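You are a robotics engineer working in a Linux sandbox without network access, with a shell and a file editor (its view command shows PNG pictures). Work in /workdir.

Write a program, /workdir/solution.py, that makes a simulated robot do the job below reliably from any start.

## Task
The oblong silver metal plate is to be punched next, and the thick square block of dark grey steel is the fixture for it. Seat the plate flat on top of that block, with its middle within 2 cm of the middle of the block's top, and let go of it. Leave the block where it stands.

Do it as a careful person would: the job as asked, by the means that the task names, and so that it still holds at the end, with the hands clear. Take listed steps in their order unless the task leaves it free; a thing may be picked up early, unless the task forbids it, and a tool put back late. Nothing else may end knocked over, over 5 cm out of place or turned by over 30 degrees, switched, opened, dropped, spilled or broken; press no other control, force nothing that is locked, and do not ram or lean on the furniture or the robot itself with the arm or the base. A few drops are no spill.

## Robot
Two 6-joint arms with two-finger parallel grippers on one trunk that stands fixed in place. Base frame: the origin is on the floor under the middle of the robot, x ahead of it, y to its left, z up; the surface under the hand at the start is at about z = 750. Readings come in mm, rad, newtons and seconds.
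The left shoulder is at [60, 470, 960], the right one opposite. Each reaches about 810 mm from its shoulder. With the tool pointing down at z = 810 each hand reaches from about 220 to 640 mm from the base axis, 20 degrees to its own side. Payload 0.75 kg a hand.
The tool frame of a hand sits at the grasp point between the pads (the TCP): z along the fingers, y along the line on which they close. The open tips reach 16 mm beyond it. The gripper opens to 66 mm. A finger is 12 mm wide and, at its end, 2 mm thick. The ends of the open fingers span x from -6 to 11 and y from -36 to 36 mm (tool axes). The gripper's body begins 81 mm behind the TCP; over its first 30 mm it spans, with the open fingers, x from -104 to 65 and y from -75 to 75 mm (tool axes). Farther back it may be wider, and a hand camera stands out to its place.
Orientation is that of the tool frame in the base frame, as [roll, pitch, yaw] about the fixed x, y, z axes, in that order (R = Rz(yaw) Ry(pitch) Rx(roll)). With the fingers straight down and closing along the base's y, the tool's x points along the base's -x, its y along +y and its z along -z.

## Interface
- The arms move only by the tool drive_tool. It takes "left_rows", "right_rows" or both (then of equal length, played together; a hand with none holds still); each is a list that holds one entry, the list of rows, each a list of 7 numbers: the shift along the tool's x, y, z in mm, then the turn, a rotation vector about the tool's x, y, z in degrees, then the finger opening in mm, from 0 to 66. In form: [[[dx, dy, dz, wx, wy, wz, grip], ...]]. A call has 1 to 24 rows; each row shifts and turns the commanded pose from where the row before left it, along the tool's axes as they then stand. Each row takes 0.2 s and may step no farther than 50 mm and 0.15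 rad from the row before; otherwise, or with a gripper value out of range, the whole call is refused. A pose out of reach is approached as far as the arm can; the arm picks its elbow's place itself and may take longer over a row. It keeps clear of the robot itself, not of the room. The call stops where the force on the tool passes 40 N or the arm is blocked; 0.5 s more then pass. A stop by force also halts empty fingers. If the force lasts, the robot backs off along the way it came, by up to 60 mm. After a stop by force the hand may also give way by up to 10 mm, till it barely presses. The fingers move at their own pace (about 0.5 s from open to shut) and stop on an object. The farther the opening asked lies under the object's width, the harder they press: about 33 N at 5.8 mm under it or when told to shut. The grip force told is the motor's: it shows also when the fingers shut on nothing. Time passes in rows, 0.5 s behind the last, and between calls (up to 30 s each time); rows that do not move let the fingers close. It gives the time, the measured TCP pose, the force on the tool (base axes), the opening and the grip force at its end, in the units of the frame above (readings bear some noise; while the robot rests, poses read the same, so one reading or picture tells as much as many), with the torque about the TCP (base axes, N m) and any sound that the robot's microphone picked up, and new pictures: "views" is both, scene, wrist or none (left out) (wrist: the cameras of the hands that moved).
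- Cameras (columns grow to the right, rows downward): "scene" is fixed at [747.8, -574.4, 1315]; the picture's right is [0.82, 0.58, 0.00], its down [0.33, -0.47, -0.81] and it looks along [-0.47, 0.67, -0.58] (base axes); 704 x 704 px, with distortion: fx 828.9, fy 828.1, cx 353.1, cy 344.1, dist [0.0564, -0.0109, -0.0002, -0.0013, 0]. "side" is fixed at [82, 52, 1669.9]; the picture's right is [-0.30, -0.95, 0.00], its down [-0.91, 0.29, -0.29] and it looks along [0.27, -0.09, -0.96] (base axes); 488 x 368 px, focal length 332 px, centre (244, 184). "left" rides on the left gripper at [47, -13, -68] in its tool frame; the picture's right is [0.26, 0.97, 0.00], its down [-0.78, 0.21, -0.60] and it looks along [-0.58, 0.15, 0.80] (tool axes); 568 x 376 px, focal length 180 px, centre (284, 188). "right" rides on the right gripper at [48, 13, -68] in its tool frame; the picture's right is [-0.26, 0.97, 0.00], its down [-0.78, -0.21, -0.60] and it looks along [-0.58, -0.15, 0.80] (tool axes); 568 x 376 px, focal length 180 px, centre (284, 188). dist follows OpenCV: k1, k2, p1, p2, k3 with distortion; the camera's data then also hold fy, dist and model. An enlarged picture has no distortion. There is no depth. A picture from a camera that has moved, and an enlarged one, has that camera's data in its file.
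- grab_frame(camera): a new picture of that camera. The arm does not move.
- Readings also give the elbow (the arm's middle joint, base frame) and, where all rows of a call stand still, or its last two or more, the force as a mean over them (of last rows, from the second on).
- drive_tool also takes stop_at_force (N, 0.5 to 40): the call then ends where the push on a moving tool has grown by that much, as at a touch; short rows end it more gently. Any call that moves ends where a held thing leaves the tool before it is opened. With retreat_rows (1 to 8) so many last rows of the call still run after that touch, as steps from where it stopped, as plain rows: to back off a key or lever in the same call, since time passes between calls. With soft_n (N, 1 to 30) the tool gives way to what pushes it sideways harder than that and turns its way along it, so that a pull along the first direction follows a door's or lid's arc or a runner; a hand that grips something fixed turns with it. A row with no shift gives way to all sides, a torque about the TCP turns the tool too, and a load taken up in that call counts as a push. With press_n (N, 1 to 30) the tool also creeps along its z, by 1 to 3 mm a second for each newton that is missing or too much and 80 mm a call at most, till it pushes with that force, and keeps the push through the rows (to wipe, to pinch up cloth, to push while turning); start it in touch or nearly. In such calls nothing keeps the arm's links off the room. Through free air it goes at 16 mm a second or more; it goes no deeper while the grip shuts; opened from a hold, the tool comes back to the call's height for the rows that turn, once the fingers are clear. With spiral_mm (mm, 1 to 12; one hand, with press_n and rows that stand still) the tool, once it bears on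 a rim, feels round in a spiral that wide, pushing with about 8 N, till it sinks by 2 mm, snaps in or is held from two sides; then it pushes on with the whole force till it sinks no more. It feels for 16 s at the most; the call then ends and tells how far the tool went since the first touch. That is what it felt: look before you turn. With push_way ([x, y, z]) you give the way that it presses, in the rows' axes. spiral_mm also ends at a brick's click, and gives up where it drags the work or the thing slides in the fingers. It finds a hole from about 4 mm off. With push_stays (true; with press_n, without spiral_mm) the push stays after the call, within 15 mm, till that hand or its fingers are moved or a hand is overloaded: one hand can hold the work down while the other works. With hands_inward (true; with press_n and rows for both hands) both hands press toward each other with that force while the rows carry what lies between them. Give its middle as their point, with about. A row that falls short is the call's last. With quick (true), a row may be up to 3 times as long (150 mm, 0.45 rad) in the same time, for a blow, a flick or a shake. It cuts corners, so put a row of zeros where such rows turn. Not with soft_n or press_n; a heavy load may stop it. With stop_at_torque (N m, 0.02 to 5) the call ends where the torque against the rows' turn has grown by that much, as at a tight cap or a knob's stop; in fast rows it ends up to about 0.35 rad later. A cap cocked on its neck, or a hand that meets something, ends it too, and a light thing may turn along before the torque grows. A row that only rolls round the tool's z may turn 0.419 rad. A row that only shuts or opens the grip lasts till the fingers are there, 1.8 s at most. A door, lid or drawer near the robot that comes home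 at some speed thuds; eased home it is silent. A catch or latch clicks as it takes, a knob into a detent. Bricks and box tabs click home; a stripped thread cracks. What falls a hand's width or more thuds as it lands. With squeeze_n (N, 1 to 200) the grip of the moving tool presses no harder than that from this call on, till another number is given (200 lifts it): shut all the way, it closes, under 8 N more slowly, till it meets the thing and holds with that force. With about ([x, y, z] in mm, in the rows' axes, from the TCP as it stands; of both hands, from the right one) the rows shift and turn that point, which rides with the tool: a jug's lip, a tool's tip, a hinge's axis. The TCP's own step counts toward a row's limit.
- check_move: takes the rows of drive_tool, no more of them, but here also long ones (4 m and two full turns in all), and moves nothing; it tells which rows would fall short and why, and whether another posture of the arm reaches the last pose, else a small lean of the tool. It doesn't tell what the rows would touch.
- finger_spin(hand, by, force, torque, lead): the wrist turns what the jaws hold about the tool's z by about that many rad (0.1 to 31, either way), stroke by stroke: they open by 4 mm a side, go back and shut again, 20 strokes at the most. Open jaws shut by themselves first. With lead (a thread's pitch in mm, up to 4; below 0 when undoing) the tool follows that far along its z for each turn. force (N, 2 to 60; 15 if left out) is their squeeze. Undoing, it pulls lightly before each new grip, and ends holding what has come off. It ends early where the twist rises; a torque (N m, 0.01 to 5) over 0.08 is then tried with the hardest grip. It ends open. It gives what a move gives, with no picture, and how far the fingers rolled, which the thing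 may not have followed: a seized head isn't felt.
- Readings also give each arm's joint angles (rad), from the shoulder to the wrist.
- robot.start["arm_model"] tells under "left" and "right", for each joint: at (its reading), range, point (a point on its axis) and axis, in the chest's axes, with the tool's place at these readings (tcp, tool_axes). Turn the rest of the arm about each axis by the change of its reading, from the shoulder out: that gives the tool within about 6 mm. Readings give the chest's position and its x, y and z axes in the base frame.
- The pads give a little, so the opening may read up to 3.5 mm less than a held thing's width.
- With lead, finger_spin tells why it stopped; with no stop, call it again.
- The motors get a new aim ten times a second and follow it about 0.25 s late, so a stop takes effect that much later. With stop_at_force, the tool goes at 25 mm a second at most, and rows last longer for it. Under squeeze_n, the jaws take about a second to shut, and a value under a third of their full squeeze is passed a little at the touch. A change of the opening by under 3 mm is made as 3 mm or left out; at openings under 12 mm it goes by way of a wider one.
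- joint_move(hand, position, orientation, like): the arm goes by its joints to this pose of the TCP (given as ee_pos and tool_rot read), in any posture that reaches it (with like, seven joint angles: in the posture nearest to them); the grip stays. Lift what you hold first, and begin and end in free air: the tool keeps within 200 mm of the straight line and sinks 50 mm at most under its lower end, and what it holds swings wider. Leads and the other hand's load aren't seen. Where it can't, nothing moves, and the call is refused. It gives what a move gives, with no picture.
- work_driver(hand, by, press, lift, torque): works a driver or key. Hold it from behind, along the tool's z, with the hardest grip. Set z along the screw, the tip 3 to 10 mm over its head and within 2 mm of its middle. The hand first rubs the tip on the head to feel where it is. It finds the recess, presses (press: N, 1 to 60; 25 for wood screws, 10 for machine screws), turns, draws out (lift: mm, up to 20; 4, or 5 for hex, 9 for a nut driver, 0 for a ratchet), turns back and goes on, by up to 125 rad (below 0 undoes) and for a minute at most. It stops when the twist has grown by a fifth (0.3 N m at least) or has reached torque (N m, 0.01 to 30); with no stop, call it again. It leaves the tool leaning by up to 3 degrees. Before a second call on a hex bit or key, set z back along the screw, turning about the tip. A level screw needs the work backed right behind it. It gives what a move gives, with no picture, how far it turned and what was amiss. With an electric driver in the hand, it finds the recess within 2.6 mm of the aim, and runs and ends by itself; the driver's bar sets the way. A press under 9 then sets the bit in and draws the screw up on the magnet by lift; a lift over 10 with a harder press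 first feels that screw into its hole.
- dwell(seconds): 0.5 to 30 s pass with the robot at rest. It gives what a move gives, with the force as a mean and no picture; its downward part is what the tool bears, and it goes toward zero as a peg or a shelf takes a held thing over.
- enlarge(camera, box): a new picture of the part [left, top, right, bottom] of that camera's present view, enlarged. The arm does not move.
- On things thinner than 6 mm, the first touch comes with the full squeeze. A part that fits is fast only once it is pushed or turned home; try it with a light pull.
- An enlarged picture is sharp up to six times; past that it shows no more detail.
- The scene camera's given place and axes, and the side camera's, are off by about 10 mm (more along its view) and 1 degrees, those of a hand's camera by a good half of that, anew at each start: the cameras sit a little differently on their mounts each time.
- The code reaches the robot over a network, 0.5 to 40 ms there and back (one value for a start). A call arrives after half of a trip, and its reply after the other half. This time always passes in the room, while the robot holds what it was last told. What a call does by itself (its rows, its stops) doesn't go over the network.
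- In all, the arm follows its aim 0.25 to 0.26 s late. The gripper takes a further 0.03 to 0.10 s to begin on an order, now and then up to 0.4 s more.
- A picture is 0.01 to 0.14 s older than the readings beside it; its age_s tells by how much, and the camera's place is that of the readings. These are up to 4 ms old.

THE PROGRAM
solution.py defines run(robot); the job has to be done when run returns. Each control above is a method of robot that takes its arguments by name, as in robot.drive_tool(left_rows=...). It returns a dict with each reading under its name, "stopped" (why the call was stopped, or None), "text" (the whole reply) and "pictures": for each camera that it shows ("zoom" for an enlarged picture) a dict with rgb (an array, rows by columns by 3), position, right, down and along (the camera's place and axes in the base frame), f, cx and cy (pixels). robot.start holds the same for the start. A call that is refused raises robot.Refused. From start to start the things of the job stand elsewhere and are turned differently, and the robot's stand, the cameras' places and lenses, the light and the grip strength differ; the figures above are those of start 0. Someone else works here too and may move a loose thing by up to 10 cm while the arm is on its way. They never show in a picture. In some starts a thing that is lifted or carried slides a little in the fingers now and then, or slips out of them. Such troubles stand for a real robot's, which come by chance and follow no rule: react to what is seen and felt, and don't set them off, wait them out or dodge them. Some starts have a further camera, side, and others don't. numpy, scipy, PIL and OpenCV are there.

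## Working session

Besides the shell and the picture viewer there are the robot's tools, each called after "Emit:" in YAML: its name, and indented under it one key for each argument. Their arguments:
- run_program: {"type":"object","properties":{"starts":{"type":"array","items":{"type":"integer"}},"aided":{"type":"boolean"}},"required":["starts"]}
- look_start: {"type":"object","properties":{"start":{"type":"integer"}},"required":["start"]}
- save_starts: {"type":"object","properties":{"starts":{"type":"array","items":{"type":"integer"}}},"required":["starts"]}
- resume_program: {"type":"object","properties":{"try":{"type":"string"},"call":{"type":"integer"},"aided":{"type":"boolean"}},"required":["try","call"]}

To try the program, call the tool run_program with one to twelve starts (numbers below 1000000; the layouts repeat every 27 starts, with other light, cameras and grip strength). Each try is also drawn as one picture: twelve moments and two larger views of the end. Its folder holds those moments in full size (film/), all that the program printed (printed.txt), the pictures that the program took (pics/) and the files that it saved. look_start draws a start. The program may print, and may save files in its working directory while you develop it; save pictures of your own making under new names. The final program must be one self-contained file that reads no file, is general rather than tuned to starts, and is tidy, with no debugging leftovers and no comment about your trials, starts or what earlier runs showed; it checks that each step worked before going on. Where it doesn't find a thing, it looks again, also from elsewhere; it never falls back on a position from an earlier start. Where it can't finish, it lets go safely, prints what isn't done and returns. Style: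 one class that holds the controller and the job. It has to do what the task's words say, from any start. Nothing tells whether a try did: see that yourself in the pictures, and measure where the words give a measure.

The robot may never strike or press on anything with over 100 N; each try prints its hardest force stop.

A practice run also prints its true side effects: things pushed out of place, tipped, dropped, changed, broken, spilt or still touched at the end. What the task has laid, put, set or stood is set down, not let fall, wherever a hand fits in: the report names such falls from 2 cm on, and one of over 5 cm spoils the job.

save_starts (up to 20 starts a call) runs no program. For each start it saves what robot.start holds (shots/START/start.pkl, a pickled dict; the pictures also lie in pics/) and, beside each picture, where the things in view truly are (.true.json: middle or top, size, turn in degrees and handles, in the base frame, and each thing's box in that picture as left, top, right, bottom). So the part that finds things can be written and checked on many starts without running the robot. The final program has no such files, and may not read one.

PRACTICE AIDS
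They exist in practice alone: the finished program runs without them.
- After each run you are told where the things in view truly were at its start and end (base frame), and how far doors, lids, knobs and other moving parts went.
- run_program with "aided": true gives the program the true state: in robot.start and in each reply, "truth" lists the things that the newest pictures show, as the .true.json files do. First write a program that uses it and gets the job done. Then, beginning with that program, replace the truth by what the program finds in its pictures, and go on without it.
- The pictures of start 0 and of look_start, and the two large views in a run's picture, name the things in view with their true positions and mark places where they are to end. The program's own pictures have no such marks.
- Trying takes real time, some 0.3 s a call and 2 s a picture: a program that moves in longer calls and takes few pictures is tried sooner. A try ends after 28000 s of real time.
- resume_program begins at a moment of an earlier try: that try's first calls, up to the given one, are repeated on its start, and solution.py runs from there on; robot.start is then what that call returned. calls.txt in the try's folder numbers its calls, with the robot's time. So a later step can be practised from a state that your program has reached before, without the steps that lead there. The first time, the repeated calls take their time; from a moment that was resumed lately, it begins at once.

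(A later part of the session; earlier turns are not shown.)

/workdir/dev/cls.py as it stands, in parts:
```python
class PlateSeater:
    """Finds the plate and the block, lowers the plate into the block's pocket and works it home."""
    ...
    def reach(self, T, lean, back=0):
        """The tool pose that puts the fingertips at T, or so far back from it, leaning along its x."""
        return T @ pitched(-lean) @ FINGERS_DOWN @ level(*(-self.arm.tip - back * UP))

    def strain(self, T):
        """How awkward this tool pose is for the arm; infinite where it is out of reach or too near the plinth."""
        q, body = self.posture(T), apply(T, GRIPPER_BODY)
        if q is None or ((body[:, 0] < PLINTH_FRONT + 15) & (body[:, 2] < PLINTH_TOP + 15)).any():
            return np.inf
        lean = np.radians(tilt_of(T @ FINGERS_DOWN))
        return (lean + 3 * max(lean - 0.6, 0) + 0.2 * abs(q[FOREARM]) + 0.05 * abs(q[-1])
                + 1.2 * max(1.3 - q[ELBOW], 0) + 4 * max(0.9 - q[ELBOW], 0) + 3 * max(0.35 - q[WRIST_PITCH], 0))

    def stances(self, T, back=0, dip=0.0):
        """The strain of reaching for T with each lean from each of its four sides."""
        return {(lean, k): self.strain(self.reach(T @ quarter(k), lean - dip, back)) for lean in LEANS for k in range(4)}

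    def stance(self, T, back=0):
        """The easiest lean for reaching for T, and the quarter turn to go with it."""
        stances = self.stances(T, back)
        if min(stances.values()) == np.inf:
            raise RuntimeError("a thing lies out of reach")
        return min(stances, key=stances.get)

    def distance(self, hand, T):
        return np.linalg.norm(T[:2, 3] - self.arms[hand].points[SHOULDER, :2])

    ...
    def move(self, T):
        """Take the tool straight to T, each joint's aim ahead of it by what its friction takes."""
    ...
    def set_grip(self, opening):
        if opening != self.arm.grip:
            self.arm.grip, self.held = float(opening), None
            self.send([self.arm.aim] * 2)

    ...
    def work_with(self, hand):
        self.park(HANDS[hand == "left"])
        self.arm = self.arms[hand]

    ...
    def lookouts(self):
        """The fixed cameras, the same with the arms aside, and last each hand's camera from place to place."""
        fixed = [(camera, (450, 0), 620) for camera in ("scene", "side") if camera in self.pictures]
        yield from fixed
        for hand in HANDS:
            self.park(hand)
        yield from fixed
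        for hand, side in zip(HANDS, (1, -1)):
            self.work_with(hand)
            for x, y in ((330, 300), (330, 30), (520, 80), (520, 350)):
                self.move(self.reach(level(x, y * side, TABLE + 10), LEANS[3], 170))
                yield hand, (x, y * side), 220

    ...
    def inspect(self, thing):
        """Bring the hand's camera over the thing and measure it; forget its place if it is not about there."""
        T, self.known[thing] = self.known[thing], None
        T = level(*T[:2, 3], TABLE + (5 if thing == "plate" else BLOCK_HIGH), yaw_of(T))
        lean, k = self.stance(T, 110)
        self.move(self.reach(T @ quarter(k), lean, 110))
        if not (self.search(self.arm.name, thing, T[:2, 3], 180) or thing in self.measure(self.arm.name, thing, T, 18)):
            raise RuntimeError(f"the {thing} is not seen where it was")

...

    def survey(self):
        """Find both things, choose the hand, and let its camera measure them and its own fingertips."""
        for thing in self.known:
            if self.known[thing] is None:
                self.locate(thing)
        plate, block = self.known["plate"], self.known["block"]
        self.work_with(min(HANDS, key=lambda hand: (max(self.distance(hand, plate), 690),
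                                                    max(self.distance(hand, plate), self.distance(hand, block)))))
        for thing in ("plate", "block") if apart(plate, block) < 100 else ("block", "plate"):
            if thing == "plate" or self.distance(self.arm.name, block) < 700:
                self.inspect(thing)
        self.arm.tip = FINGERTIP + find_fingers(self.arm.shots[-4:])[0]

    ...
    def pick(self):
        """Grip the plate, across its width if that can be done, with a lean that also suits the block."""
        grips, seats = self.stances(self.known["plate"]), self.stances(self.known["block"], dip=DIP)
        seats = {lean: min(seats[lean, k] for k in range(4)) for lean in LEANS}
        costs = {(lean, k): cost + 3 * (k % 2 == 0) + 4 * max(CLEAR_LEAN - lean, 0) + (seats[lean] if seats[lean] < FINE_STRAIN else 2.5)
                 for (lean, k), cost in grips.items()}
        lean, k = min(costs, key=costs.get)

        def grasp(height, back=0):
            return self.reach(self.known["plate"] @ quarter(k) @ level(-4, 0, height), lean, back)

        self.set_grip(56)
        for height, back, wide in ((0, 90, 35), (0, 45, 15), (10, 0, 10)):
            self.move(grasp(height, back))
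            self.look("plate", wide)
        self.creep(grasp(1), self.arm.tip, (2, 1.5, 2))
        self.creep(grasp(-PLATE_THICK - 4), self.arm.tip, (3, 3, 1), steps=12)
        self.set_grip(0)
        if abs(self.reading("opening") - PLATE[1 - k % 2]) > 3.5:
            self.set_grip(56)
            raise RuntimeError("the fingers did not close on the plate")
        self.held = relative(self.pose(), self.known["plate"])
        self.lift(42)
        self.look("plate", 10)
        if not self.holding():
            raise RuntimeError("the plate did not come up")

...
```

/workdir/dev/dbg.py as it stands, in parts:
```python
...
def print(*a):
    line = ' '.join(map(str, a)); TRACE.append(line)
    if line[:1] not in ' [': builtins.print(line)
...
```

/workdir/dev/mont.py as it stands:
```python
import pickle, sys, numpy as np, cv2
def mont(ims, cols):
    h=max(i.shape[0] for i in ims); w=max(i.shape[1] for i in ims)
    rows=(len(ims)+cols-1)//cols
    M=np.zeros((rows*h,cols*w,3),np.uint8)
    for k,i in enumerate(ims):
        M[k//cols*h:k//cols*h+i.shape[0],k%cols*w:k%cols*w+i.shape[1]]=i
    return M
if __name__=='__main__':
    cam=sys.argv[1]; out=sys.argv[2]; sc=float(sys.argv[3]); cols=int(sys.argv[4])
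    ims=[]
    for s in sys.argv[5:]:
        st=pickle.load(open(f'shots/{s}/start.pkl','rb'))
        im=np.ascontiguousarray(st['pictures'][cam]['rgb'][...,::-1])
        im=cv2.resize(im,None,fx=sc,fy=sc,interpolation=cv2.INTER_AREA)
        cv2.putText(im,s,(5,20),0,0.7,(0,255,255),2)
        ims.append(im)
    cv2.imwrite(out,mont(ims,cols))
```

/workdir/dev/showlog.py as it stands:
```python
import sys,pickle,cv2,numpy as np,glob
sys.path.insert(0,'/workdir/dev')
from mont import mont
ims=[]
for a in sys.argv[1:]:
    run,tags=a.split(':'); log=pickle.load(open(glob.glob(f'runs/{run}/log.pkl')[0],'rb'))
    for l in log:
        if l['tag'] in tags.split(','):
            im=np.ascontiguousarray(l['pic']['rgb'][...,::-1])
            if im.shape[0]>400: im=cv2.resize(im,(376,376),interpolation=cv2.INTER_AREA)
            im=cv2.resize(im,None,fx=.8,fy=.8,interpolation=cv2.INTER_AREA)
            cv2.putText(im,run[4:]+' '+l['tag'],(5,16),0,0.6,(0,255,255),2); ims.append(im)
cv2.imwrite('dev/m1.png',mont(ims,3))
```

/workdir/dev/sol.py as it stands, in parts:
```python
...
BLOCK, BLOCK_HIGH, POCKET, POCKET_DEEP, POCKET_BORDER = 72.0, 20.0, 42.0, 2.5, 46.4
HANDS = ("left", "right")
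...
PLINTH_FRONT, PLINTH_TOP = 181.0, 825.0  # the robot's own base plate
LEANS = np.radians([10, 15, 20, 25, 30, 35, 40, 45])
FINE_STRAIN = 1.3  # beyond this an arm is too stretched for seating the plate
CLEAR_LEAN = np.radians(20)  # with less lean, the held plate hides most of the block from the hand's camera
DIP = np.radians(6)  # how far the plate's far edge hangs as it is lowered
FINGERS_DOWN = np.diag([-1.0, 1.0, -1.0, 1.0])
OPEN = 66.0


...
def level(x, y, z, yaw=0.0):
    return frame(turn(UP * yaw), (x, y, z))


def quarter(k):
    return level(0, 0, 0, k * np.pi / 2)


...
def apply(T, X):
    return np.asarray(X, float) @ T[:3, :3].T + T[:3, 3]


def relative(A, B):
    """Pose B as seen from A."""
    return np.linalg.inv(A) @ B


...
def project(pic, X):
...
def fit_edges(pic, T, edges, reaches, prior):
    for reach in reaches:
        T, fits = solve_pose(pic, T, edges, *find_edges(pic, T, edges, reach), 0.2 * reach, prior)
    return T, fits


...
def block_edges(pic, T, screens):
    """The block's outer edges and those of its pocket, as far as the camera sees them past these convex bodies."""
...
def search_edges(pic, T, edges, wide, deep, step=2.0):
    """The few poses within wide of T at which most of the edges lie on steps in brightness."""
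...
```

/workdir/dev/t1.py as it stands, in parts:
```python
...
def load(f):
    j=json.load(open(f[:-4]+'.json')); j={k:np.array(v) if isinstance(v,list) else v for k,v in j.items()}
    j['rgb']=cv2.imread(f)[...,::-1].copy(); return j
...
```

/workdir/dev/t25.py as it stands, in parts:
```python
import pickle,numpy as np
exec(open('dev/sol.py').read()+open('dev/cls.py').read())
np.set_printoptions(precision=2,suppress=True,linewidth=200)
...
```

```bash
cd /workdir; cut -c1-230 runs/013_start17/trace.txt | sed -n '13,$p' | sed 's/ B \[252.0, 151.0\] -56.0//'; echo; cut -c1-230 runs/013_start8/trace.txt | sed -n '13,66p' | sed 's/ B \[244.0, 152.0\] 153.0//'
```

```text
[12 16s] == pick left
  grip 56 56.1 0.0
  move [473. 377. 856.] lean 18 miss [ 0.9 -1.8  1.5] [-0.6 -0.1  0.1] push 3.0 F [-0.5, -0.6, 2.9]
  see#15 left plate P [482.8 346.3 747.9] [-175.9    0.9   -1.3] TRUE [482.0, 343.0, 753.0] -172.0 0
  move [476. 358. 809.] lean 19 miss [-0.1  1.2  2.9] [-0.1 -0.  -0. ] push 4.8 F [3.4, 0.1, 5.1]
  see#17 left plate P [483.1 344.3 749.2] [-176.1    1.    -1.1] TRUE [482.0, 343.0, 753.0] -172.0 0
  move [478. 342. 778.] lean 19 miss [-2.   0.5 -3.2] [0.1 0.1 0.2] push 6.0 F [-12.2, 2.4, 5.9]
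  see#19 left plate P [483.6 343.1 750.1] [-176.3    0.9   -0.9] TRUE [482.0, 343.0, 753.0] -172.0 0
    free 6.0 steps -1.7/-1.9/5.8 -1.8/-1.9/4.6
  creep 2 False left [-0.6  0.3 -1.2] [-0.2  0.1  0.2] F [-11.1, 2.9, 4.6]
    free 6.0 steps -2.0/-1.4/5.7 -1.8/-1.0/4.4 -2.0/-1.2/5.5 -1.8/-0.3/6.3 -1.6/-0.1/7.7 -1.2/-0.1/10.1
  creep 6 True left [-0.5 -2.  -6.6] [ 0.1  0.3 -0.2] F [-10.2, -0.2, 10.2]
  grip 0 39.4 26.8
  see#30 left plate P [500.1 341.2 789.7] [-176.8    5.2   -0.2] tip [-3.6 -0.6 -2.3] TRUE [498.0, 342.0, 792.0] -173.0 4
[30 34s] == carry left
  move [249. 159. 810.] lean 16 miss [ 4.7  3.7 -2.9] [ 1.  -0.7 -0.3] push -8.4 F [6.1, -8.8, -7.0]
  see#33 left block B [254.  152.  765.6] [-60.4  -0.8   2.2] rel [-13.   11.9  25.2] [0.1 5.8 0.8] tip [-3.9 -0.7 -1.9] TRUE [254.0, 168.0, 792.0] -146.0 5
[33 42s] == lower left
  move [247. 151. 799.] lean 15 miss [-1.3  0.2 -1.9] [0.1 0.  0.5] push 5.1 F [-5.7, 9.9, 4.0]
  see#35 left block B [254.1 151.5 766.9] [-60.8   0.    1.7] rel [-7.6 -2.  13.7] [0.9 5.2 0.5] tip [-3.9 -0.7 -2. ] TRUE [246.0, 156.0, 782.0] -146.0 6
    free 5.1 steps -1.7/-2.4/5.6 -0.4/-0.2/5.6 -0.3/-0.1/4.1 -0.2/-0.1/2.6 -0.1/0.0/2.6 -0.1/-0.2/1.2
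  creep 6 False left [-0.2 -0.5  0. ] [ 0.2  0.4 -0.1] F [-6.0, 9.5, 0.3]
  see#42 left block B [254.2 151.6 766.5] [-60.8  -0.    1.8] rel [-3.1 -0.4 10.9] [0.1 5.6 0.1] tip [-3.8 -0.7 -2. ] TRUE [250.0, 153.0, 779.0] -146.0 6
    free 5.1 steps -1.0/0.1/1.4 -1.1/0.0/4.4 -1.1/-0.8/2.0 -0.6/-0.5/3.0 -0.3/0.0/4.5 -0.3/-0.8/5.0 -0.0/-0.2/4.1 0.0/0.1/4.4 0.0/0.0/4.7
  creep 9 False left [-0.5  0.5  0.4] [ 0.1 -0.1 -0.1] F [-4.3, 7.0, 4.1]
  see#52 left block P [252.1 152.8 775.2] [-150.7    1.6   -5.7] tip [-3.9 -0.7 -1.9] TRUE [250.0, 152.0, 777.0] -147.0 6
    free 5.1 steps -1.8/-0.7/4.9 -1.7/-2.8/5.5 -1.6/-0.8/7.7 -0.9/-0.0/8.0 -0.8/-0.4/6.1 -1.3/0.0/12.4
  creep 6 True left [-0.8 -0.3 -3.8] [ 0.2 -0.  -0.2] F [-4.3, 9.9, 11.7]
  see#59 left block B [254.1 151.7 766.7] [-60.9   0.1   1.6] rel [-0.7 -0.2  3.9] [0.3 5.7 0. ] tip [-3.9 -0.7 -1.9] TRUE [252.0, 152.0, 772.0] -146.0 6
  grip 52 52.1 0.1
[61 62s] == work_home left
  move [250. 146. 829.] lean 10 miss [-0.6 -0.9  1.3] [-0.2  0.  -0.3] push -7.9 F [-0.6, 3.4, -8.5]
  see#64 left block B [255.5 152.1 767.4] [-60.1  -0.6   2.5] rel [-0.9  0.6  2.9] [-0.2  3.8 -0.3] TRUE [251.0, 151.0, 771.0] -146.0 4 B [251.0, 149.0] -56.0
  grip 0 0.0 21.5
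  move [250. 150. 797.] lean 11 miss [ 2.8 -0.8  1.6] [ 0.2 -0.2 -0.2] push 5.5 F [1.4, -2.5, 5.8]
    free 5.5 steps -2.0/-1.9/6.8 -2.0/-3.6/6.4 -2.0/-2.1/8.5 -1.7/-0.1/10.1 -1.2/-0.3/9.8 -1.3/-0.2/12.4 -0.5/-0.1/12.9
  creep 7 True left [ -2.3  -0.3 -10.4] [0.3 0.3 0.2] F [2.1, -2.2, 13.1]
    free 5.5 steps -0.0/0.0/11.4 -0.9/0.0/13.2 -0.0/-0.1/15.4 -0.0/0.0/16.3 -0.0/0.0/16.4 -0.0/-1.7/15.1 -0.0/0.0/16.3 -0.0/0.2/15.3
  creep 8 True left [ 0.3  0.7 -3.5] [ 0.1  0.1 -0. ] F [-8.9, 12.1, 14.2]
  move [250. 147. 829.] lean 11 miss [-1.9  0.5 -2.5] [0.1 0.  0.5] push -10.5 F [0.1, 2.7, -10.9]
  see#85 left block B [255.2 152.2 767.3] [-60.1  -0.1   1.6] rel [ 0.3 -0.4  1.3] [ 0.4 -0.2  0.6] TRUE [251.0, 149.0, 770.0] -146.0 0 B [251.0, 149.0] -56.0
[85 83s] == withdraw left
  move [ 402.  466. 1001.] lean 0 miss [ 1.3 -1.1 -5.2] [-1.2  0.8 -0.4] push 4.1 F [-14.1, -0.4, -5.5]
The plate is seated in the block.
calls 87 time 89.4

[11 14s] == pick right
  grip 56 56.2 0.1
  move [551. -96. 844.] lean 35 miss [0.6 0.6 0.4] [ 0.2 -0.   0.1] push 4.9 F [3.3, 2.7, 5.3]
  see#14 right plate P [583.2 -54.4 752. ] [143.9   0.3   0.1] TRUE [583.0, -48.0, 753.0] 143.0 0
  move [566. -75. 807.] lean 35 miss [ 0.3 -3.  -2.1] [-0.   0.2  0.3] push 5.3 F [-17.1, -11.5, 4.9]
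  see#16 right plate P [583.5 -55.  752.3] [143.9   0.3   0.1] TRUE [583.0, -48.0, 753.0] 143.0 0
  move [582. -55. 780.] lean 35 miss [ 0.  -0.  -2.6] [-0.4  0.2  0.1] push 4.6 F [-21.1, -15.3, 5.4]
  see#18 right plate P [583.3 -55.7 752.4] [143.9   0.3   0.1] TRUE [583.0, -48.0, 753.0] 143.0 0
    free 4.6 steps -1.7/-1.0/4.0 -1.9/0.0/5.3 -1.5/-0.6/3.7 -2.0/-0.1/5.1 -1.5/-1.8/5.4 -1.4/-1.8/4.6
  creep 6 False left [-1.1 -0.4 -1. ] [ 0.3  0.  -0.1] F [-2.1, -0.7, 4.7]
    free 4.6 steps -1.7/-0.9/4.0 -1.9/-3.1/5.0 -1.6/-0.2/6.0 -1.3/0.2/6.9 -1.0/-0.1/8.7
  creep 5 True left [-0.3  0.5 -6.4] [-0.1 -0.   0.2] F [-15.4, -11.1, 9.6]
  grip 0 39.4 33.0
  see#32 right plate P [595.1 -53.5 783.5] [143.8   1.1  -2.9] tip [-4.6  0.1 -3. ] TRUE [595.0, -46.0, 784.0] 143.0 3
[32 31s] == carry right
[32 31s] == set_aside right
  move [309.   1. 812.] lean 29 miss [ 3.4  1.4 -5.6] [-0.4 -0.5 -0.2] push -9.1 F [11.8, 14.7, -8.2]
  move [309.   1. 784.] lean 29 miss [0.  0.  5.4] [ 0.6 -0.3  0.1] push 4.0 F [-0.3, 1.0, 4.0]
    free 4.5 steps -1.8/-1.6/5.5 -1.3/-0.3/5.0 -1.5/-3.8/3.5 -2.1/-2.9/5.9 -1.4/-1.1/5.5 -1.5/-2.1/6.7 -1.1/-1.7/5.7 -1.4/-1.0/5.8 -1.3/-0.8/5.4 -1.4/-1.5/4.4 -1.6/-1.3/4.5 -1.6/-0.9/4.1 -1.7/-1.0/5.6 -1.3/0.0/6.8 -1.0/-0.1/7.7 -0
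  creep 17 True left [ -1.    0.6 -21. ] [-0.1 -0.   0.2] F [-4.7, -4.2, 8.8]
  grip 56 56.2 0.1
  move [ 403. -469.  998.] lean 0 miss [-2.8 -1.2 -3.1] [ 0.9  0.6 -0.1] push 2.6 F [-12.7, 0.1, -6.1]
[59 61s] == inspect block left
  move [229. 151. 895.] lean 10 miss [ 2.8 -0.3 -4.6] [ 1.3 -0.8  0.6] push 6.5 F [-4.5, 10.9, 2.1]
  see#62 left block B [251.9 129.  767.8] [62.5  2.4 -3.1] TRUE [307.0, 8.0, 752.0] 179.0 0
[62 65s] == inspect plate left
  move [311.  19. 880.] lean 10 miss [-2.1  2.   0.1] [-0.2  0.4 -0.1] push 3.2 F [-11.0, 14.8, -1.2]
  see#65 left plate P [310.  -23.2 752.7] [179.2   2.3   3.4] TRUE [307.0, 8.0, 752.0] 179.0 0
  fingers [-7.4  3.6  5.2] 0.66 singles [-7.4  3.8  5.8] 0.52 [-7.4  3.6  5. ] 0.75 [-7.2  3.6  4.8] 0.73
[65 70s] == pick left
  grip 56 56.2 0.1
  move [303.  27. 853.] lean 24 miss [ 1.6 -0.8 -3.1] [ 0.5  0.3 -0.3] push -8.4 F [10.1, -16.1, -5.2]
  see#68 left plate P [311.6 -19.5 758. ] [179.7   2.7   3. ] TRUE [307.0, 8.0, 752.0] 179.0 0
  move [305.  13. 818.] lean 23 miss [0.6 0.3 3.6] [-0.  -0.2  0. ] push 6.4 F [-7.0, 12.9, 4.9]
  see#70 left plate NONE at [311.6 -19.5 758. ] TRUE [261.0, -23.0, 752.0] -176.0 0
Setback: the plate is not seen where it was.
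[71 78s] == inspect block left
  move [228. 137. 899.] lean 10 miss [-0.4  0.  -1. ] [-0.3 -0.6  0.3] push -9.8 F [7.0, -13.5, -3.9]
  see#74 left block B [252.1 128.2 767.7] [62.6  2.3 -3. ] TRUE [247.0, -32.0, 752.0] -172.0 0
[74 82s] == inspect plate left
  move [308.   6. 884.] lean 10 miss [-0.8  0.4  0.6] [ 0.2  0.5 -0.3] push 3.7 F [-9.7, 16.7, -1.0]
  see#77 left plate P [249.7 -63.7 751.9] [-171.8    1.6    3.8] TRUE [247.0, -32.0, 752.0] -172.0 0
  fingers [-7.4  3.6  5. ] 0.73 singles [-7.4  3.6  5. ] 0.75 [-7.2  3.6  4.8] 0.73 [-7.4  3.6  5. ] 0.73 [-7.2  3.6  4.8] 0.73
[77 86s] == pick left
  grip 56 56.2 0.0
Setback: a pose is out of reach.
[79 92s] == inspect block left
  move [228. 137. 899.] lean 10 miss [-0.3 -0.7 -1.3] [-0.1 -0.2  0.3] push -8.3 F [6.9, -13.8, -2.3]
  see#82 left block B [252.3 128.2 767.4] [62.6  2.3 -3.1] TRUE [247.0, -32.0, 752.0] -172.0 0
[82 96s] == inspect plate left
  move [243. -39. 884.] lean 10 miss [ 1.2  0.4 -1.5] [ 0.1 -0.2 -0.1] push 3.1 F [-7.1, 19.3, -1.7]
  see#85 left plate P [248.3 -64.  752.6] [-172.1    1.     4. ] TRUE [247.0, -32.0, 752.0] -172.0 0
  fingers [-7.4  3.6  5. ] 0.73 singles [-7.4  3.6  5. ] 0.73 [-7.2  3.6  4.8] 0.73 [-7.4  3.6  5. ] 0.73 [-7.2  3.6  4.8] 0.73
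[85 99s] == pick left
```

```bash
cd /workdir; python3 - <<'E'
s=open('dev/sol.py').read()
s=s.replace("np.radians([10, 15, 20, 25, 30, 35, 40, 45])","np.radians([0, 10, 15, 20, 25, 30, 35, 40, 45])")
s=s.replace("CLEAR_LEAN = np.radians(20)  # with less lean, the held plate hides most of the block from the hand's camera\n",
"CLEAR_LEANS = np.radians([14, 34])  # outside these the hand's camera has a poor view of the block\n")
s=s.replace("OPEN = 66.0\n","OPEN, AJAR = 66.0, 56.0\nHOVER = 100.0\n")
open('dev/sol.py','w').write(s)
c=open('dev/cls.py').read()
def rep(a,b,n=1):
    global c
    assert c.count(a)==n,(c.count(a),a)
    c=c.replace(a,b)
def body(start,end,new):
    global c
    a=c.index('    def '+start+'('); b=c.index(end,a+10)
    c=c[:a]+new+c[b:]
rep("(lean + 3 * max(lean - 0.6, 0) +","(lean + 4 * abs(lean - np.clip(lean, *CLEAR_LEANS)) +")
rep('''        lean, k = self.stance(T, 110)
        self.move(self.reach(T @ quarter(k), lean, 110))
''','''        lean, k = self.stance(T, HOVER)
        self.move(self.reach(T @ quarter(k), lean, HOVER))
''')
rep("LEANS[3], 170","np.radians(25), 170")
rep('''    def survey(self):''','''    def grips(self, hand):
        """The cost of each lean and side with which this hand could take the plate and seat it, or pass it on."""
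        self.arm, plate, block = self.arms[hand], self.known["plate"], self.known["block"]
        seats, hovers, costs = self.stances(block, dip=DIP), self.stances(plate, HOVER), {}
        for (lean, k), strain in self.stances(plate).items():
            seat = min(seats[lean, side] for side in range(4))
            tips = apply(relative(block, plate @ quarter(k)), [[x, y, 0] for x in (-18, 8) for y in (-38, 38)])
            blocked = ((abs(tips[:, :2]) < BLOCK / 2 + 3).all(1) & (tips[:, 2] < -6)).any()
            lengthwise = k % 2 == 0
            costs[lean, k] = max(strain, hovers[lean, k]) + (seat if seat < FINE_STRAIN else 2.5) + 3 * lengthwise + 6 * blocked
        return costs

    def survey(self):''')
rep('''        self.work_with(min(HANDS, key=lambda hand: (max(self.distance(hand, plate), 690),
                                                    max(self.distance(hand, plate), self.distance(hand, block)))))
''','''        self.work_with(min(HANDS, key=lambda hand: min(self.grips(hand).values())))
''')
a=c.index('        grips, seats = self.stances'); b=c.index('        lean, k = min(costs')
c=c[:a]+'        costs = self.grips(self.arm.name)\n'+c[b:]
rep('''        lean, k = min(costs, key=costs.get)

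''','''        lean, k = min(costs, key=costs.get)
        if costs[lean, k] == np.inf:
            raise RuntimeError("this hand cannot take the plate")

''')
rep("(0, 90, 35)","(0, HOVER, 35)")
rep("set_grip(56)","set_grip(AJAR)",3)
open('dev/cls.py','w').write(c)
E
cat > dev/t24.py <<'E'
import pickle,json,glob,time,sys
exec(open('dev/sol.py').read()+open('dev/cls.py').read())
class R: pass
def plan(c):
    out=''
    for h in HANDS:
        g=c.grips(h); l,k=min(g,key=g.get); out+=f' {h[0]} {np.degrees(l):2.0f} {k} {g[l,k]:4.1f} |'
    return out
def one(s):
    r=R(); r.start=pickle.load(open(f'shots/{s}/start.pkl','rb'))
    th={t['name']:t for t in json.load(open(f'shots/{s}/pics/000_scene.true.json'))['things']}
    p=th['oblong blank backup plate']; b=th['steel punching block']
    P=level(*p['centre'][:2],751,np.radians(p['yaw'])); B=level(*b['centre'][:2],766,np.radians(b['yaw']))
    c=PlateSeater(r); c.known=dict(plate=P,block=B); t=time.time()
    return f"{s:2d}"+plan(c)+f' {time.time()-t:.1f}s'
def two(a):
    r=R(); r.start=pickle.load(open(f'shots/8/start.pkl','rb')); c=PlateSeater(r)
    c.known=dict(plate=level(a[0],a[1],751,np.radians(a[2])),block=level(252,129,766,1.1))
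    return str(a)+plan(c)
from multiprocessing import Pool
with Pool(2) as p:
    o=p.map(one,range(27)); print('\n'.join('   '.join(o[i:i+3]) for i in range(0,27,3)))
    o=p.map(two,[(x,y,w) for x in (205,250) for y in (-90,-30,50) for w in (0,45,90)]); print('\n'.join('   '.join(o[i:i+3]) for i in range(0,18,3)))
E
python3 dev/t24.py
```

```text
 0 l  0 0  inf | r 20 3  1.5 | 0.6s    1 l  0 0  inf | r 20 3  1.0 | 0.7s    2 l  0 0  inf | r 35 3  1.7 | 0.7s
 3 l  0 0  inf | r 30 3  3.4 | 0.7s    4 l  0 0  inf | r 30 3  1.7 | 0.8s    5 l  0 0  inf | r 30 3  1.6 | 0.8s
 6 l  0 0  inf | r 30 3  1.5 | 0.7s    7 l  0 0  inf | r 40 3  2.6 | 0.8s    8 l  0 0  inf | r 35 3  3.6 | 0.8s
 9 l  0 0  inf | r 25 3  1.3 | 0.6s   10 l  0 0  inf | r 30 3  1.6 | 0.8s   11 l  0 0  inf | r 20 3  1.0 | 0.6s
12 l  0 0  inf | r 20 3  1.1 | 0.6s   13 l  0 0  inf | r 30 3  3.4 | 0.8s   14 l  0 0  inf | r 30 3  1.7 | 0.7s
15 l  0 0  inf | r 25 3  1.6 | 0.7s   16 l  0 0  inf | r 20 3  1.1 | 0.7s   17 l 20 3  0.8 | r  0 0  inf | 0.5s
18 l  0 0  inf | r 35 3  1.9 | 0.7s   19 l  0 0  inf | r 25 3  1.7 | 0.7s   20 l  0 0  inf | r 30 3  1.7 | 0.8s
21 l  0 0  inf | r 35 3  2.1 | 0.7s   22 l  0 0  inf | r 30 3  1.6 | 0.7s   23 l  0 0  inf | r 30 3  1.6 | 0.7s
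24 l  0 0  inf | r 20 3  1.0 | 0.7s   25 l  0 0  inf | r 30 3  1.6 | 0.8s   26 l  0 0  inf | r 35 3  1.8 | 0.8s
(205, -90, 0) l  0 1  3.1 | r  0 1  3.5 |   (205, -90, 45) l  0 1  3.1 | r 15 1  2.9 |   (205, -90, 90) l  0 1  3.3 | r 15 1  2.9 |
(205, -30, 0) l  0 3  1.9 | r  0 1  3.5 |   (205, -30, 45) l  0 3  1.9 | r 15 1  2.9 |   (205, -30, 90) l 20 1  1.3 | r 15 1  2.9 |
(205, 50, 0) l  0 3  1.7 | r  0 1  3.8 |   (205, 50, 45) l 15 1  1.1 | r 15 1  2.9 |   (205, 50, 90) l 20 1  0.9 | r 10 1  3.5 |
(250, -90, 0) l  0 1  4.1 | r  0 1  3.5 |   (250, -90, 45) l  0 1  4.1 | r 15 1  2.9 |   (250, -90, 90) l  0 1  4.4 | r 15 1  2.9 |
(250, -30, 0) l  0 3  2.0 | r  0 1  3.5 |   (250, -30, 45) l  0 3  2.0 | r 15 1  2.9 |   (250, -30, 90) l 15 1  1.8 | r 15 1  3.0 |
(250, 50, 0) l  0 3  1.7 | r  0 1  4.0 |   (250, 50, 45) l 20 2  3.9 | r  0 0  7.0 |   (250, 50, 90) l  0 2  4.7 | r  0 0  7.0 |
```

```bash
cd /workdir; cat dev/sol.py dev/cls.py dev/dbg.py > solution.py; python3 -c "import solution"
```

```text
(no output)
```

Emit:
run_program:
  starts: [8,13,7]
  aided: true

```text
start 8: the program ran to its end; ended at 151 s after 151 calls; force stops 0; side effects: none; picture: runs/014_start8/film.png
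truly, at the start (base frame, mm): oblong blank backup plate middle [583.0, -48.0, 753.0], turned 143.0 degrees; punching block seat top [244.0, 152.0, 767.0], turned -117.0 degrees; steel punching block middle [244.0, 152.0, 760.0], turned 153.0 degrees; red display wedge middle [444.0, 15.0, 759.0], turned 180.0 degrees; black touchscreen wallet middle [516.0, -137.0, 756.0], turned -169.0 degrees; orange opening pick middle [527.0, -104.0, 751.0], turned 176.0 degrees; round power plug middle [509.0, -235.0, 755.0], turned 90.0 degrees; laminated guide board middle [507.0, 330.0, 752.0], turned 180.0 degrees; clear usb dongle middle [558.0, -77.0, 755.0], turned 68.0 degrees; handwritten note card middle [595.0, -129.0, 751.0], turned -176.0 degrees; grey node computer middle [637.0, 342.0, 772.0], turned 178.0 degrees; cased miner fan middle [661.0, 94.0, 784.0], turned to 0.0 degrees (shut 0.0, open 360.0); cased miner middle [640.0, 88.0, 772.0], turned -165.0 degrees; round power lead middle [622.0, -281.0, 753.0]; wallet on key middle [669.0, -129.0, 766.0], slid to -0.0 (shut 0.0, open 1.0); wallet ok key middle [670.0, -139.0, 766.0], slid to -0.0 (shut 0.0, open 1.0)
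truly, at the end (base frame, mm): oblong blank backup plate middle [244.0, 151.0, 770.0], turned -117.0 degrees; punching block seat top [244.0, 152.0, 767.0], turned -117.0 degrees; chip card reader middle [500.0, -516.0, 771.0], turned 180.0 degrees; white charging plug middle [511.0, -435.0, 754.0], turned 90.0 degrees; rubber stamp middle [460.0, -630.0, 790.0], turned -90.0 degrees; laminated guide board middle [507.0, 330.0, 752.0], turned 180.0 degrees; automatic centre punch middle [533.0, 595.0, 758.0], turned 180.0 degrees; spray bottle trigger middle [210.0, -738.0, 975.0], turned to -0.0 degrees (shut 0.0, open 20.0); teal chip card middle [620.0, -530.0, 753.0], turned 180.0 degrees; blue card tray middle [620.0, -530.0, 756.0], turned 180.0 degrees; white charging lead middle [622.0, -390.0, 753.0]; round power plug middle [509.0, -235.0, 755.0], turned 90.0 degrees; grey node computer middle [637.0, 342.0, 772.0], turned 178.0 degrees; grey plate tray middle [640.0, 535.0, 757.0], turned 180.0 degrees; voucher card middle [615.0, -660.0, 751.0], turned 180.0 degrees; ink pad middle [463.0, -765.0, 759.0], turned -90.0 degrees
truly, parts that move: cased miner fan turns from 0 (shut) to 360 (open) degrees: 0 at the start, 0 to 0 on the way, 0 at the end; wallet on key slides from 0 (shut) to 1 (open) mm: -0 at the start, -0 to -0 on the way, -0 at the end; wallet ok key slides from 0 (shut) to 1 (open) mm: -0 at the start, -0 to -0 on the way, -0 at the end; wallet down key slides from 0 (shut) to 1 (open) mm: -0 at the start, -0 to -0 on the way, -0 at the end; wallet f key slides from 0 (shut) to 1 (open) mm: -0 at the start, -0 to -0 on the way, -0 at the end; wallet delete key slides from 0 (shut) to 1 (open) mm: -0 at the start, -0 to -0 on the way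, -0 at the end; wallet up key slides from 0 (shut) to 1 (open) mm: -0 at the start, -0 to -0 on the way, -0 at the end; wallet e key slides from 0 (shut) to 1 (open) mm: -0 at the start, -0 to -0 on the way, -0 at the end
The plate is seated in the block.
calls 151 time 151.4

start 13: the program ran to its end; ended at 155 s after 158 calls; force stops 1, the hardest at 40 N; side effects: none; picture: runs/014_start13/film.png
truly, at the start (base frame, mm): oblong blank backup plate middle [583.0, -98.0, 753.0], turned 143.0 degrees; punching block seat top [344.0, 147.0, 767.0], turned 44.0 degrees; steel punching block middle [344.0, 147.0, 760.0], turned -46.0 degrees; touchscreen wallet side button middle [481.0, -157.0, 757.0], slid to -0.0 (shut 0.0, open 0.0); black touchscreen wallet middle [516.0, -187.0, 756.0], turned -169.0 degrees; red display wedge middle [444.0, -35.0, 759.0], turned 180.0 degrees; orange opening pick middle [527.0, -154.0, 751.0], turned 176.0 degrees; laminated guide board middle [507.0, 280.0, 752.0], turned 180.0 degrees; round power plug middle [509.0, -285.0, 755.0], turned 90.0 degrees; clear usb dongle middle [558.0, -127.0, 755.0], turned 68.0 degrees; handwritten note card middle [595.0, -179.0, 751.0], turned -176.0 degrees; grey node computer middle [637.0, 292.0, 772.0], turned 178.0 degrees; wallet on key middle [669.0, -179.0, 766.0], slid to -0.0 (shut 0.0, open 1.0); wallet ok key middle [670.0, -189.0, 766.0], slid to -0.0 (shut 0.0, open 1.0); cased miner middle [640.0, 38.0, 772.0], turned -165.0 degrees; wallet down key middle [670.0, -200.0, 766.0], slid to -0.0 (shut 0.0, open 1.0)
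truly, at the end (base frame, mm): oblong blank backup plate middle [344.0, 146.0, 770.0], turned -136.0 degrees; punching block seat top [345.0, 146.0, 767.0], turned 44.0 degrees; centre punch tip middle [473.0, 545.0, 758.0], slid to -0.0 (shut 0.0, open 12.0); chip card reader middle [500.0, -566.0, 771.0], turned 180.0 degrees; white charging plug middle [511.0, -485.0, 754.0], turned 90.0 degrees; automatic centre punch middle [533.0, 545.0, 758.0], turned 180.0 degrees; rubber stamp middle [460.0, -680.0, 790.0], turned -90.0 degrees; laminated guide board middle [507.0, 280.0, 752.0], turned 180.0 degrees; round power plug middle [509.0, -285.0, 755.0], turned 90.0 degrees; white charging lead middle [622.0, -440.0, 753.0]; grey plate tray middle [640.0, 485.0, 757.0], turned 180.0 degrees; spare washer middle [609.0, 584.0, 754.0], turned -95.0 degrees; teal chip card middle [620.0, -580.0, 753.0], turned 180.0 degrees; blue card tray middle [620.0, -580.0, 756.0], turned 180.0 degrees; spare washer middle [609.0, 616.0, 754.0], turned -146.0 degrees; spray bottle trigger middle [210.0, -788.0, 975.0], turned to -0.0 degrees (shut 0.0, open 20.0)
truly, parts that move: touchscreen wallet side button slides from 0 (shut) to 0 (open) mm: -0 at the start, -0 to -0 on the way, -0 at the end; wallet on key slides from 0 (shut) to 1 (open) mm: -0 at the start, -0 to -0 on the way, -0 at the end; wallet ok key slides from 0 (shut) to 1 (open) mm: -0 at the start, -0 to -0 on the way, -0 at the end; wallet down key slides from 0 (shut) to 1 (open) mm: -0 at the start, -0 to -0 on the way, -0 at the end; cased miner reset button slides from 0 (shut) to 1 (open) mm: -0 at the start, -0 to -0 on the way, -0 at the end; cased miner page button slides from 0 (shut) to 1 (open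) mm: -0 at the start, -0 to -0 on the way, -0 at the end; centre punch tip slides from 0 (shut) to 12 (open) mm: -0 at the start, -0 to -0 on the way, -0 at the end; wallet f key slides from 0 (shut) to 1 (open) mm: -0 at the start, -0 to -0 on the way, -0 at the end
Setback: the arm was stopped: stopped in row 1 (right hand): the force on the tool passed its limit at 40 N (the readings are from after the stop); the commanded pose is now the measured one.
Setback: the plate is not seen where it was.
The plate is seated in the block.
calls 158 time 155.0

start 7: the program ran to its end; ended at 80 s after 74 calls; force stops 0; side effects: none; picture: runs/014_start7/film.png
truly, at the start (base frame, mm): oblong blank backup plate middle [583.0, -48.0, 753.0], turned 143.0 degrees; punching block seat top [339.0, 137.0, 767.0], turned 41.0 degrees; steel punching block middle [339.0, 137.0, 760.0], turned -49.0 degrees; touchscreen wallet side button middle [481.0, -107.0, 757.0], slid to -0.0 (shut 0.0, open 0.0); black touchscreen wallet middle [516.0, -137.0, 756.0], turned -169.0 degrees; red display wedge middle [444.0, 15.0, 759.0], turned 180.0 degrees; orange opening pick middle [527.0, -104.0, 751.0], turned 176.0 degrees; laminated guide board middle [507.0, 330.0, 752.0], turned 180.0 degrees; round power plug middle [509.0, -235.0, 755.0], turned 90.0 degrees; clear usb dongle middle [558.0, -77.0, 755.0], turned 68.0 degrees; cased miner reset button middle [606.0, 50.0, 778.0], slid to -0.0 (shut 0.0, open 1.0); handwritten note card middle [595.0, -129.0, 751.0], turned -176.0 degrees; cased miner page button middle [623.0, 55.0, 778.0], slid to -0.0 (shut 0.0, open 1.0); cased miner middle [640.0, 88.0, 772.0], turned -165.0 degrees;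 cased miner fan middle [661.0, 94.0, 784.0], turned to 0.0 degrees (shut 0.0, open 360.0); grey node computer middle [637.0, 342.0, 772.0], turned 178.0 degrees
truly, at the end (base frame, mm): oblong blank backup plate middle [315.0, 20.0, 752.0], turned 178.0 degrees; punching block seat top [339.0, 137.0, 767.0], turned 41.0 degrees; steel punching block middle [339.0, 137.0, 760.0], turned -49.0 degrees; red display wedge middle [444.0, 15.0, 759.0], turned 180.0 degrees; chip card reader middle [500.0, -516.0, 771.0], turned 180.0 degrees; white charging plug middle [511.0, -435.0, 754.0], turned 90.0 degrees; rubber stamp middle [460.0, -630.0, 790.0], turned -90.0 degrees; laminated guide board middle [507.0, 330.0, 752.0], turned 180.0 degrees; cased miner reset button middle [606.0, 50.0, 778.0], slid to -0.0 (shut 0.0, open 1.0); cased miner page button middle [623.0, 55.0, 778.0], slid to -0.0 (shut 0.0, open 1.0); touchscreen wallet side button middle [481.0, -107.0, 757.0], slid to -0.0 (shut 0.0, open 0.0); teal chip card middle [620.0, -530.0, 753.0], turned 180.0 degrees; blue card tray middle [620.0, -530.0, 756.0], turned 180.0 degrees; white charging lead middle [622.0, -390.0, 753.0]; cased miner middle [640.0, 88.0, 772.0], turned -165.0 degrees; orange opening pick middle [527.0, -104.0, 751.0], turned 176.0 degrees
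truly, parts that move: touchscreen wallet side button slides from 0 (shut) to 0 (open) mm: -0 at the start, -0 to -0 on the way, -0 at the end; cased miner reset button slides from 0 (shut) to 1 (open) mm: -0 at the start, -0 to -0 on the way, -0 at the end; cased miner page button slides from 0 (shut) to 1 (open) mm: -0 at the start, -0 to -0 on the way, -0 at the end; cased miner fan turns from 0 (shut) to 360 (open) degrees: 0 at the start, 0 to 0 on the way, 0 at the end; centre punch tip slides from 0 (shut) to 12 (open) mm: -0 at the start, -0 to -0 on the way, -0 at the end; wallet on key slides from 0 (shut) to 1 (open) mm: -0 at the start, -0 to -0 on the way, -0 at the end; wallet ok key slides from 0 (shut) to 1 (open) mm: -0 at the start, -0 to -0 on the way, -0 at the end; wallet down key slides from 0 (shut) to 1 (open) mm: -0 at the start, -0 to -0 on the way, -0 at the end
^^^^^^^^^^^^^^^^^^^^^^^^^^^^^^^^^^^^^^^^^^^^^^^^^^^^^^^^^^^^^^^^^^^^^^^^
  File "solution.py", line 311, in search_edges
    g = cv2.remap(slope, project(pic, apply(M, edges[:, :3]) + shifts[:, None]).astype(np.float32), None, cv2.INTER_LINEAR)
cv2.error: OpenCV(4.12.0) /io/opencv/modules/imgproc/src/imgwarp.cpp:1703: error: (-215:Assertion failed) !_map1.empty() in function 'remap'

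Traceback (most recent call last):
  File "solution.py", line 875, in run
    try: PlateSeater(spy).run()
         ~~~~~~~~~~~~~~~~~~~~^^
  File "solution.py", line 792, in run
    done = any(self.succeeds(self.attempt) for _ in range(12))
  File "solution.py", line 792, in <genexpr>
    done = any(self.succeeds(self.attempt) for _ in range(12))
               ~~~~~~~~~~~~~^^^^^^^^^^^^^^
  File "solution.py", line 781, in succeeds
    return step()
  File "solution.py", line 769, in attempt
    self.survey()
    ~~~~~~~~~~~^^
  File "solution.py", line 642, in survey
    self.inspect(thing)
    ~~~~~~~~~~~~^^^^^^^
  File "solution.py", line 831, in g
    r = f(s, *a, **k)
  File "solution.py", line 616, in inspect
    if not (self.search(self.arm.name, thing, T[:2, 3], 180) or thing in self.measure(self.arm.name, thing, T, 18)):
            ~~~~~~~~~~~^^^^^^^^^^^^^^^^^^^^^^^^^^^^^^^^^^^^^
  File "solution.py", line 591, in search
    return any(thing in self.measure(camera, thing, T, 14) for T in islice(near, 6))
  File "solution.py", line 591, in <genexpr>
    return any(thing in self.measure(camera, thing, T, 14) for T in islice(near, 6))
                        ~~~~~~~~~~~~^^^^^^^^^^^^^^^^^^^^^^
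  File "solution.py", line 831, in g
    r = f(s, *a, **k)
  File "solution.py", line 572, in measure
    seen["block"] = fit_block(pic, guess, wide, 7 if self.held is not None else wide + 4, screens)
                    ~~~~~~~~~^^^^^^^^^^^^^^^^^^^^^^^^^^^^^^^^^^^^^^^^^^^^^^^^^^^^^^^^^^^^^^^^^^^^^
  File "solution.py", line 326, in fit_block
    for guess in [T, *search_edges(pic, T, np.vstack([outer, pocket[pocket[:, 2] == 0][::2]]), wide, deep)]:
                      ~~~~~~~~~~~~^^^^^^^^^^^^^^^^^^^^^^^^^^^^^^^^^^^^^^^^^^^^^^^^^^^^^^^^^^^^^^^^^^^^^^^^
  File "solution.py", line 311, in search_edges
    g = cv2.remap(slope, project(pic, apply(M, edges[:, :3]) + shifts[:, None]).astype(np.float32), None, cv2.INTER_LINEAR)
cv2.error: OpenCV(4.12.0) /io/opencv/modules/imgproc/src/imgwarp.cpp:1703: error: (-215:Assertion failed) !_map1.empty() in function 'remap'


calls 74 time 79.8
```

```bash
cd /workdir; grep -n -B12 "arm was stopped" runs/014_start13/trace.txt | cut -c1-220 | sed 's/ B \[344.0, 147.0\] -46.0//'; echo; grep -v "^  File\|^    [a-z~^]* " runs/014_start7/trace.txt | sed -n '5,40p' | cut -c1-200 | sed 's/ B \[339.0, 137.0\] -49.0//'; python3 dev/showlog.py 014_start7:72,73,74
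```

```text
18-    free 4.5 steps -2.0/-2.7/3.6 -1.9/-1.6/4.3 -1.8/-0.5/4.7 -1.6/-2.5/5.9 -0.1/0.0/4.8
19-  creep 5 False left [-0.7 -1.2 -0.1] [ 0.1 -0.1 -0.2] F [-10.4, -5.4, 5.3]
20-    free 4.5 steps -1.6/0.7/5.1 -1.5/-0.6/5.2 -1.5/-0.5/4.7 -1.6/-3.3/3.5 -2.0/-0.7/5.9 -1.3/-0.3/6.6 -1.1/-0.1/8.2 -0.6/-0.1/8.6
21-  creep 8 True left [ 0.2  1.  -4.6] [ 0.1  0.2 -0.2] F [-11.9, -9.2, 9.4]
22-  grip 0 39.5 27.2
23-  see#31 right plate P [586.1 -80.1 778.5] [147.5   2.6  -1. ] tip [-3.   0.3 -3.7] TRUE [593.0, -94.0, 782.0] 143.0 2
24-[31 32s] == carry right
25-[31 32s] == set_aside right
26-  move [321. -28. 813.] lean 29 miss [ 3.1 -1.1 -4.6] [-0.2 -0.4  0. ] push -10.1 F [11.9, 13.1, -9.1]
27-  move [321. -28. 785.] lean 29 miss [0.2 1.4 6.1] [ 0.4 -0.6  0. ] push 5.1 F [3.0, 3.3, 5.2]
28-    free 5.1 steps -1.6/-2.7/3.5 -1.9/-2.4/5.8 -1.5/-1.6/6.2 -1.4/-2.9/6.3 -1.4/-0.6/5.5 -1.6/-1.3/5.2 -1.7/-3.1/4.5 -1.9/-2.5/5.1 -1.7/-1.6/6.0 -1.5/-1.7/5.5 -1.6/-0.8/6.4 -1.2/-0.7/5.3 -1.6/-1.4/4.4 -1.9/-1.2/5.2 -1
29-  creep 19 True left [ -1.    0.4 -16.9] [0.  0.1 0.3] F [-5.2, -5.3, 9.9]
30:Setback: the arm was stopped: stopped in row 1 (right hand): the force on the tool passed its limit at 40 N (the readings are from after the stop); the commanded pose is now the measured one.

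  move [ 395.  470. 1001.] lean 0 miss [ 1.2 -0.5  0.7] [-0.7  0.1 -0.2] push -8.3 F [12.7, -1.1, 0.8]
[5 9s] == inspect block right
  move [289. 113. 873.] lean 30 miss [ 1.2 -1.9 -4.1] [-0.9 -0.3  0. ] push 4.7 F [-5.1, -14.2, 2.4]
  see#8 right block B [342.7 141.  765.9] [41.9 -2.3 -2.2] TRUE [583.0, -48.0, 753.0] 143.0 0
[8 13s] == inspect plate right
  move [540. -87. 858.] lean 30 miss [-4.8  2.4 -5.1] [0.8 1.  0.3] push 5.4 F [-17.4, -12.2, 2.7]
  see#11 right plate P [581.6 -46.6 746. ] [144.2   2.4   1.1] TRUE [583.0, -48.0, 753.0] 143.0 0
  fingers [ 6.  -1.2  2. ] 0.48 singles [ 6.  -1.4  2. ] 0.41 [ 5.8 -1.   2. ] 0.55 [ 6.  -1.2  2. ] 0.48
[11 17s] == pick right
  grip 56.0 56.0 0.0
  move [542. -93. 850.] lean 34 miss [ 1.7  0.6 -4.7] [-0.2  0.2 -0.2] push -7.8 F [20.0, 14.4, -5.3]
  see#14 right plate P [580.6 -45.  746.1] [144.5   2.3   1.1] TRUE [583.0, -48.0, 753.0] 143.0 0
  move [560. -67. 804.] lean 34 miss [ 1.6 -1.4  4.2] [ 0.4 -0.2 -0.4] push 4.9 F [-18.2, -12.7, 4.3]
  see#16 right plate P [579.9 -43.8 746.5] [144.4   2.1   1.1] TRUE [583.0, -48.0, 753.0] 143.0 0
  move [575. -46. 778.] lean 34 miss [-1.6  0.  -0.3] [-0.4 -0.4  0.2] push 3.5 F [-22.4, -17.4, 4.4]
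  see#18 right plate P [580.  -43.2 747.5] [144.3   2.3   1. ] TRUE [583.0, -48.0, 753.0] 143.0 0
  creep 6 False left [-0.6 -0.8 -1.8] [-0.1  0.1 -0.2] F [-2.0, 0.6, 5.5]
  creep 8 True left [-0.5  1.1 -5.1] [-0.   0.2  0. ] F [-13.7, -10.6, 10.1]
  grip 0 39.3 32.9
  see#35 right plate P [586.5 -37.  774.3] [144.6   3.   -0.9] tip [-3.4  0.2 -3. ] TRUE [591.0, -43.0, 780.0] 143.0 2
[35 39s] == carry right
[35 39s] == set_aside right
  move [309.  18. 815.] lean 29 miss [ 3.7 -1.3 -3.8] [-0.5 -0.1  0.2] push -8.9 F [12.4, 17.3, -7.7]
  move [309.  18. 787.] lean 29 miss [0.8 1.9 6.1] [ 0.1 -0.3  0.2] push 5.0 F [4.2, 3.5, 5.1]
  creep 25 True left [ -1.6  -0.1 -13.4] [-0.2 -0.  -0.2] F [2.3, 7.1, 8.9]
  grip 56.0 55.3 0.1
  move [ 401. -469. 1003.] lean 0 miss [-5.9 -3.3 -7.3] [ 1.2  0.7 -0.2] push 4.5 F [-15.1, 1.0, -6.0]
[70 76s] == inspect block left
  move [326. 160. 883.] lean 15 miss [-0.2  2.7 -5.6] [ 1.  -0.1  0.2] push 6.2 F [-7.4, 11.8, 1.9]
  see#73 left block NONE at [339. 136. 770.] TRUE [315.0, 20.0, 752.0] 178.0 0
Traceback (most recent call last):
```

View /workdir/dev/m1.png

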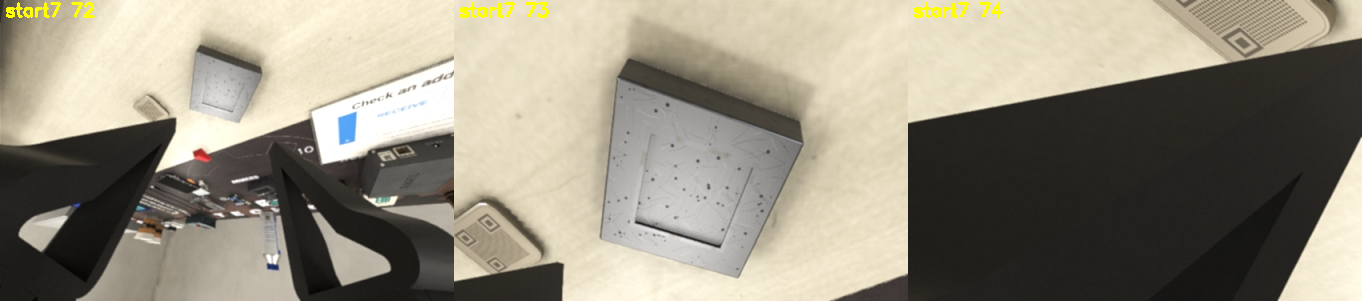

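```bash
cd /workdir; cat > dev/t26.py <<'E'
import pickle,sys
exec(open('dev/sol.py').read()+open('dev/cls.py').read())
np.set_printoptions(precision=1, suppress=True, linewidth=200)
run,tag=sys.argv[1].split(':')
l=[l for l in pickle.load(open(f'runs/{run}/log.pkl','rb')) if l['tag']==tag][0]
pic,T=l['pic'],l['guess']; wide=l['radius']-52; screens=[]
outer,pocket=block_edges(pic,T,screens)
print('guess',T[:3,3],np.degrees(Rotation.from_matrix(T[:3,:3]).as_euler('ZYX')))
im=np.ascontiguousarray(pic['rgb'][...,::-1]); ims=[]
for guess in [T]+search_edges(pic, T, np.vstack([outer, pocket[pocket[:, 2] == 0][::2]]), wide, wide+4):
    M = fit_edges(pic, guess, block_edges(pic, guess, screens)[0], (4, 2.8, 1.8, 1.2), guess)[0]
    outer, pocket = block_edges(pic, M, screens); E=np.vstack([outer, pocket])
    M, fits = fit_edges(pic, M, E, (0.9, 0.7), guess)
    print('  ',guess[:3,3],'->',M[:3,3],np.degrees(Rotation.from_matrix(M[:3,:3]).as_euler('ZYX')),'outer',np.nansum(fits[:len(outer)]),len(outer),'all',np.nansum(fits),np.isfinite(fits).sum())
    i=im.copy()
    for u,f in zip(project(pic,apply(M,E[:,:3])),fits): cv2.circle(i,tuple(u.astype(int)),2,(0,255,0) if f==1 else (0,0,255),-1)
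    ims.append(i)
from mont import mont
cv2.imwrite('dev/m1.png',mont(ims[:2],2))
E
python3 dev/t26.py 014_start7:73
```

```text
guess [339. 136. 770.] [40.  0.  0.]
   [339. 136. 770.] -> [341.9 136.1 769.4] [39.7 -0.6  1.6] outer 65.0 74 all 99.0 155
   [341.7 136.6 770.8] -> [341.9 136.1 769.4] [39.7 -0.6  1.6] outer 65.0 74 all 99.0 155
   [348.3 135.2 755.1] -> [348.  135.2 755.5] [40.  -0.9  2.7] outer 51.0 74 all 66.0 155
   [343.4 131.3 754.7] -> [343.3 131.6 756.3] [39.6  0.7  2.5] outer 48.0 74 all 54.0 155
   [340.  141.9 786.9] -> [340.5 141.3 784.7] [40.1 -1.2 -0.4] outer 44.0 74 all 51.0 155
```

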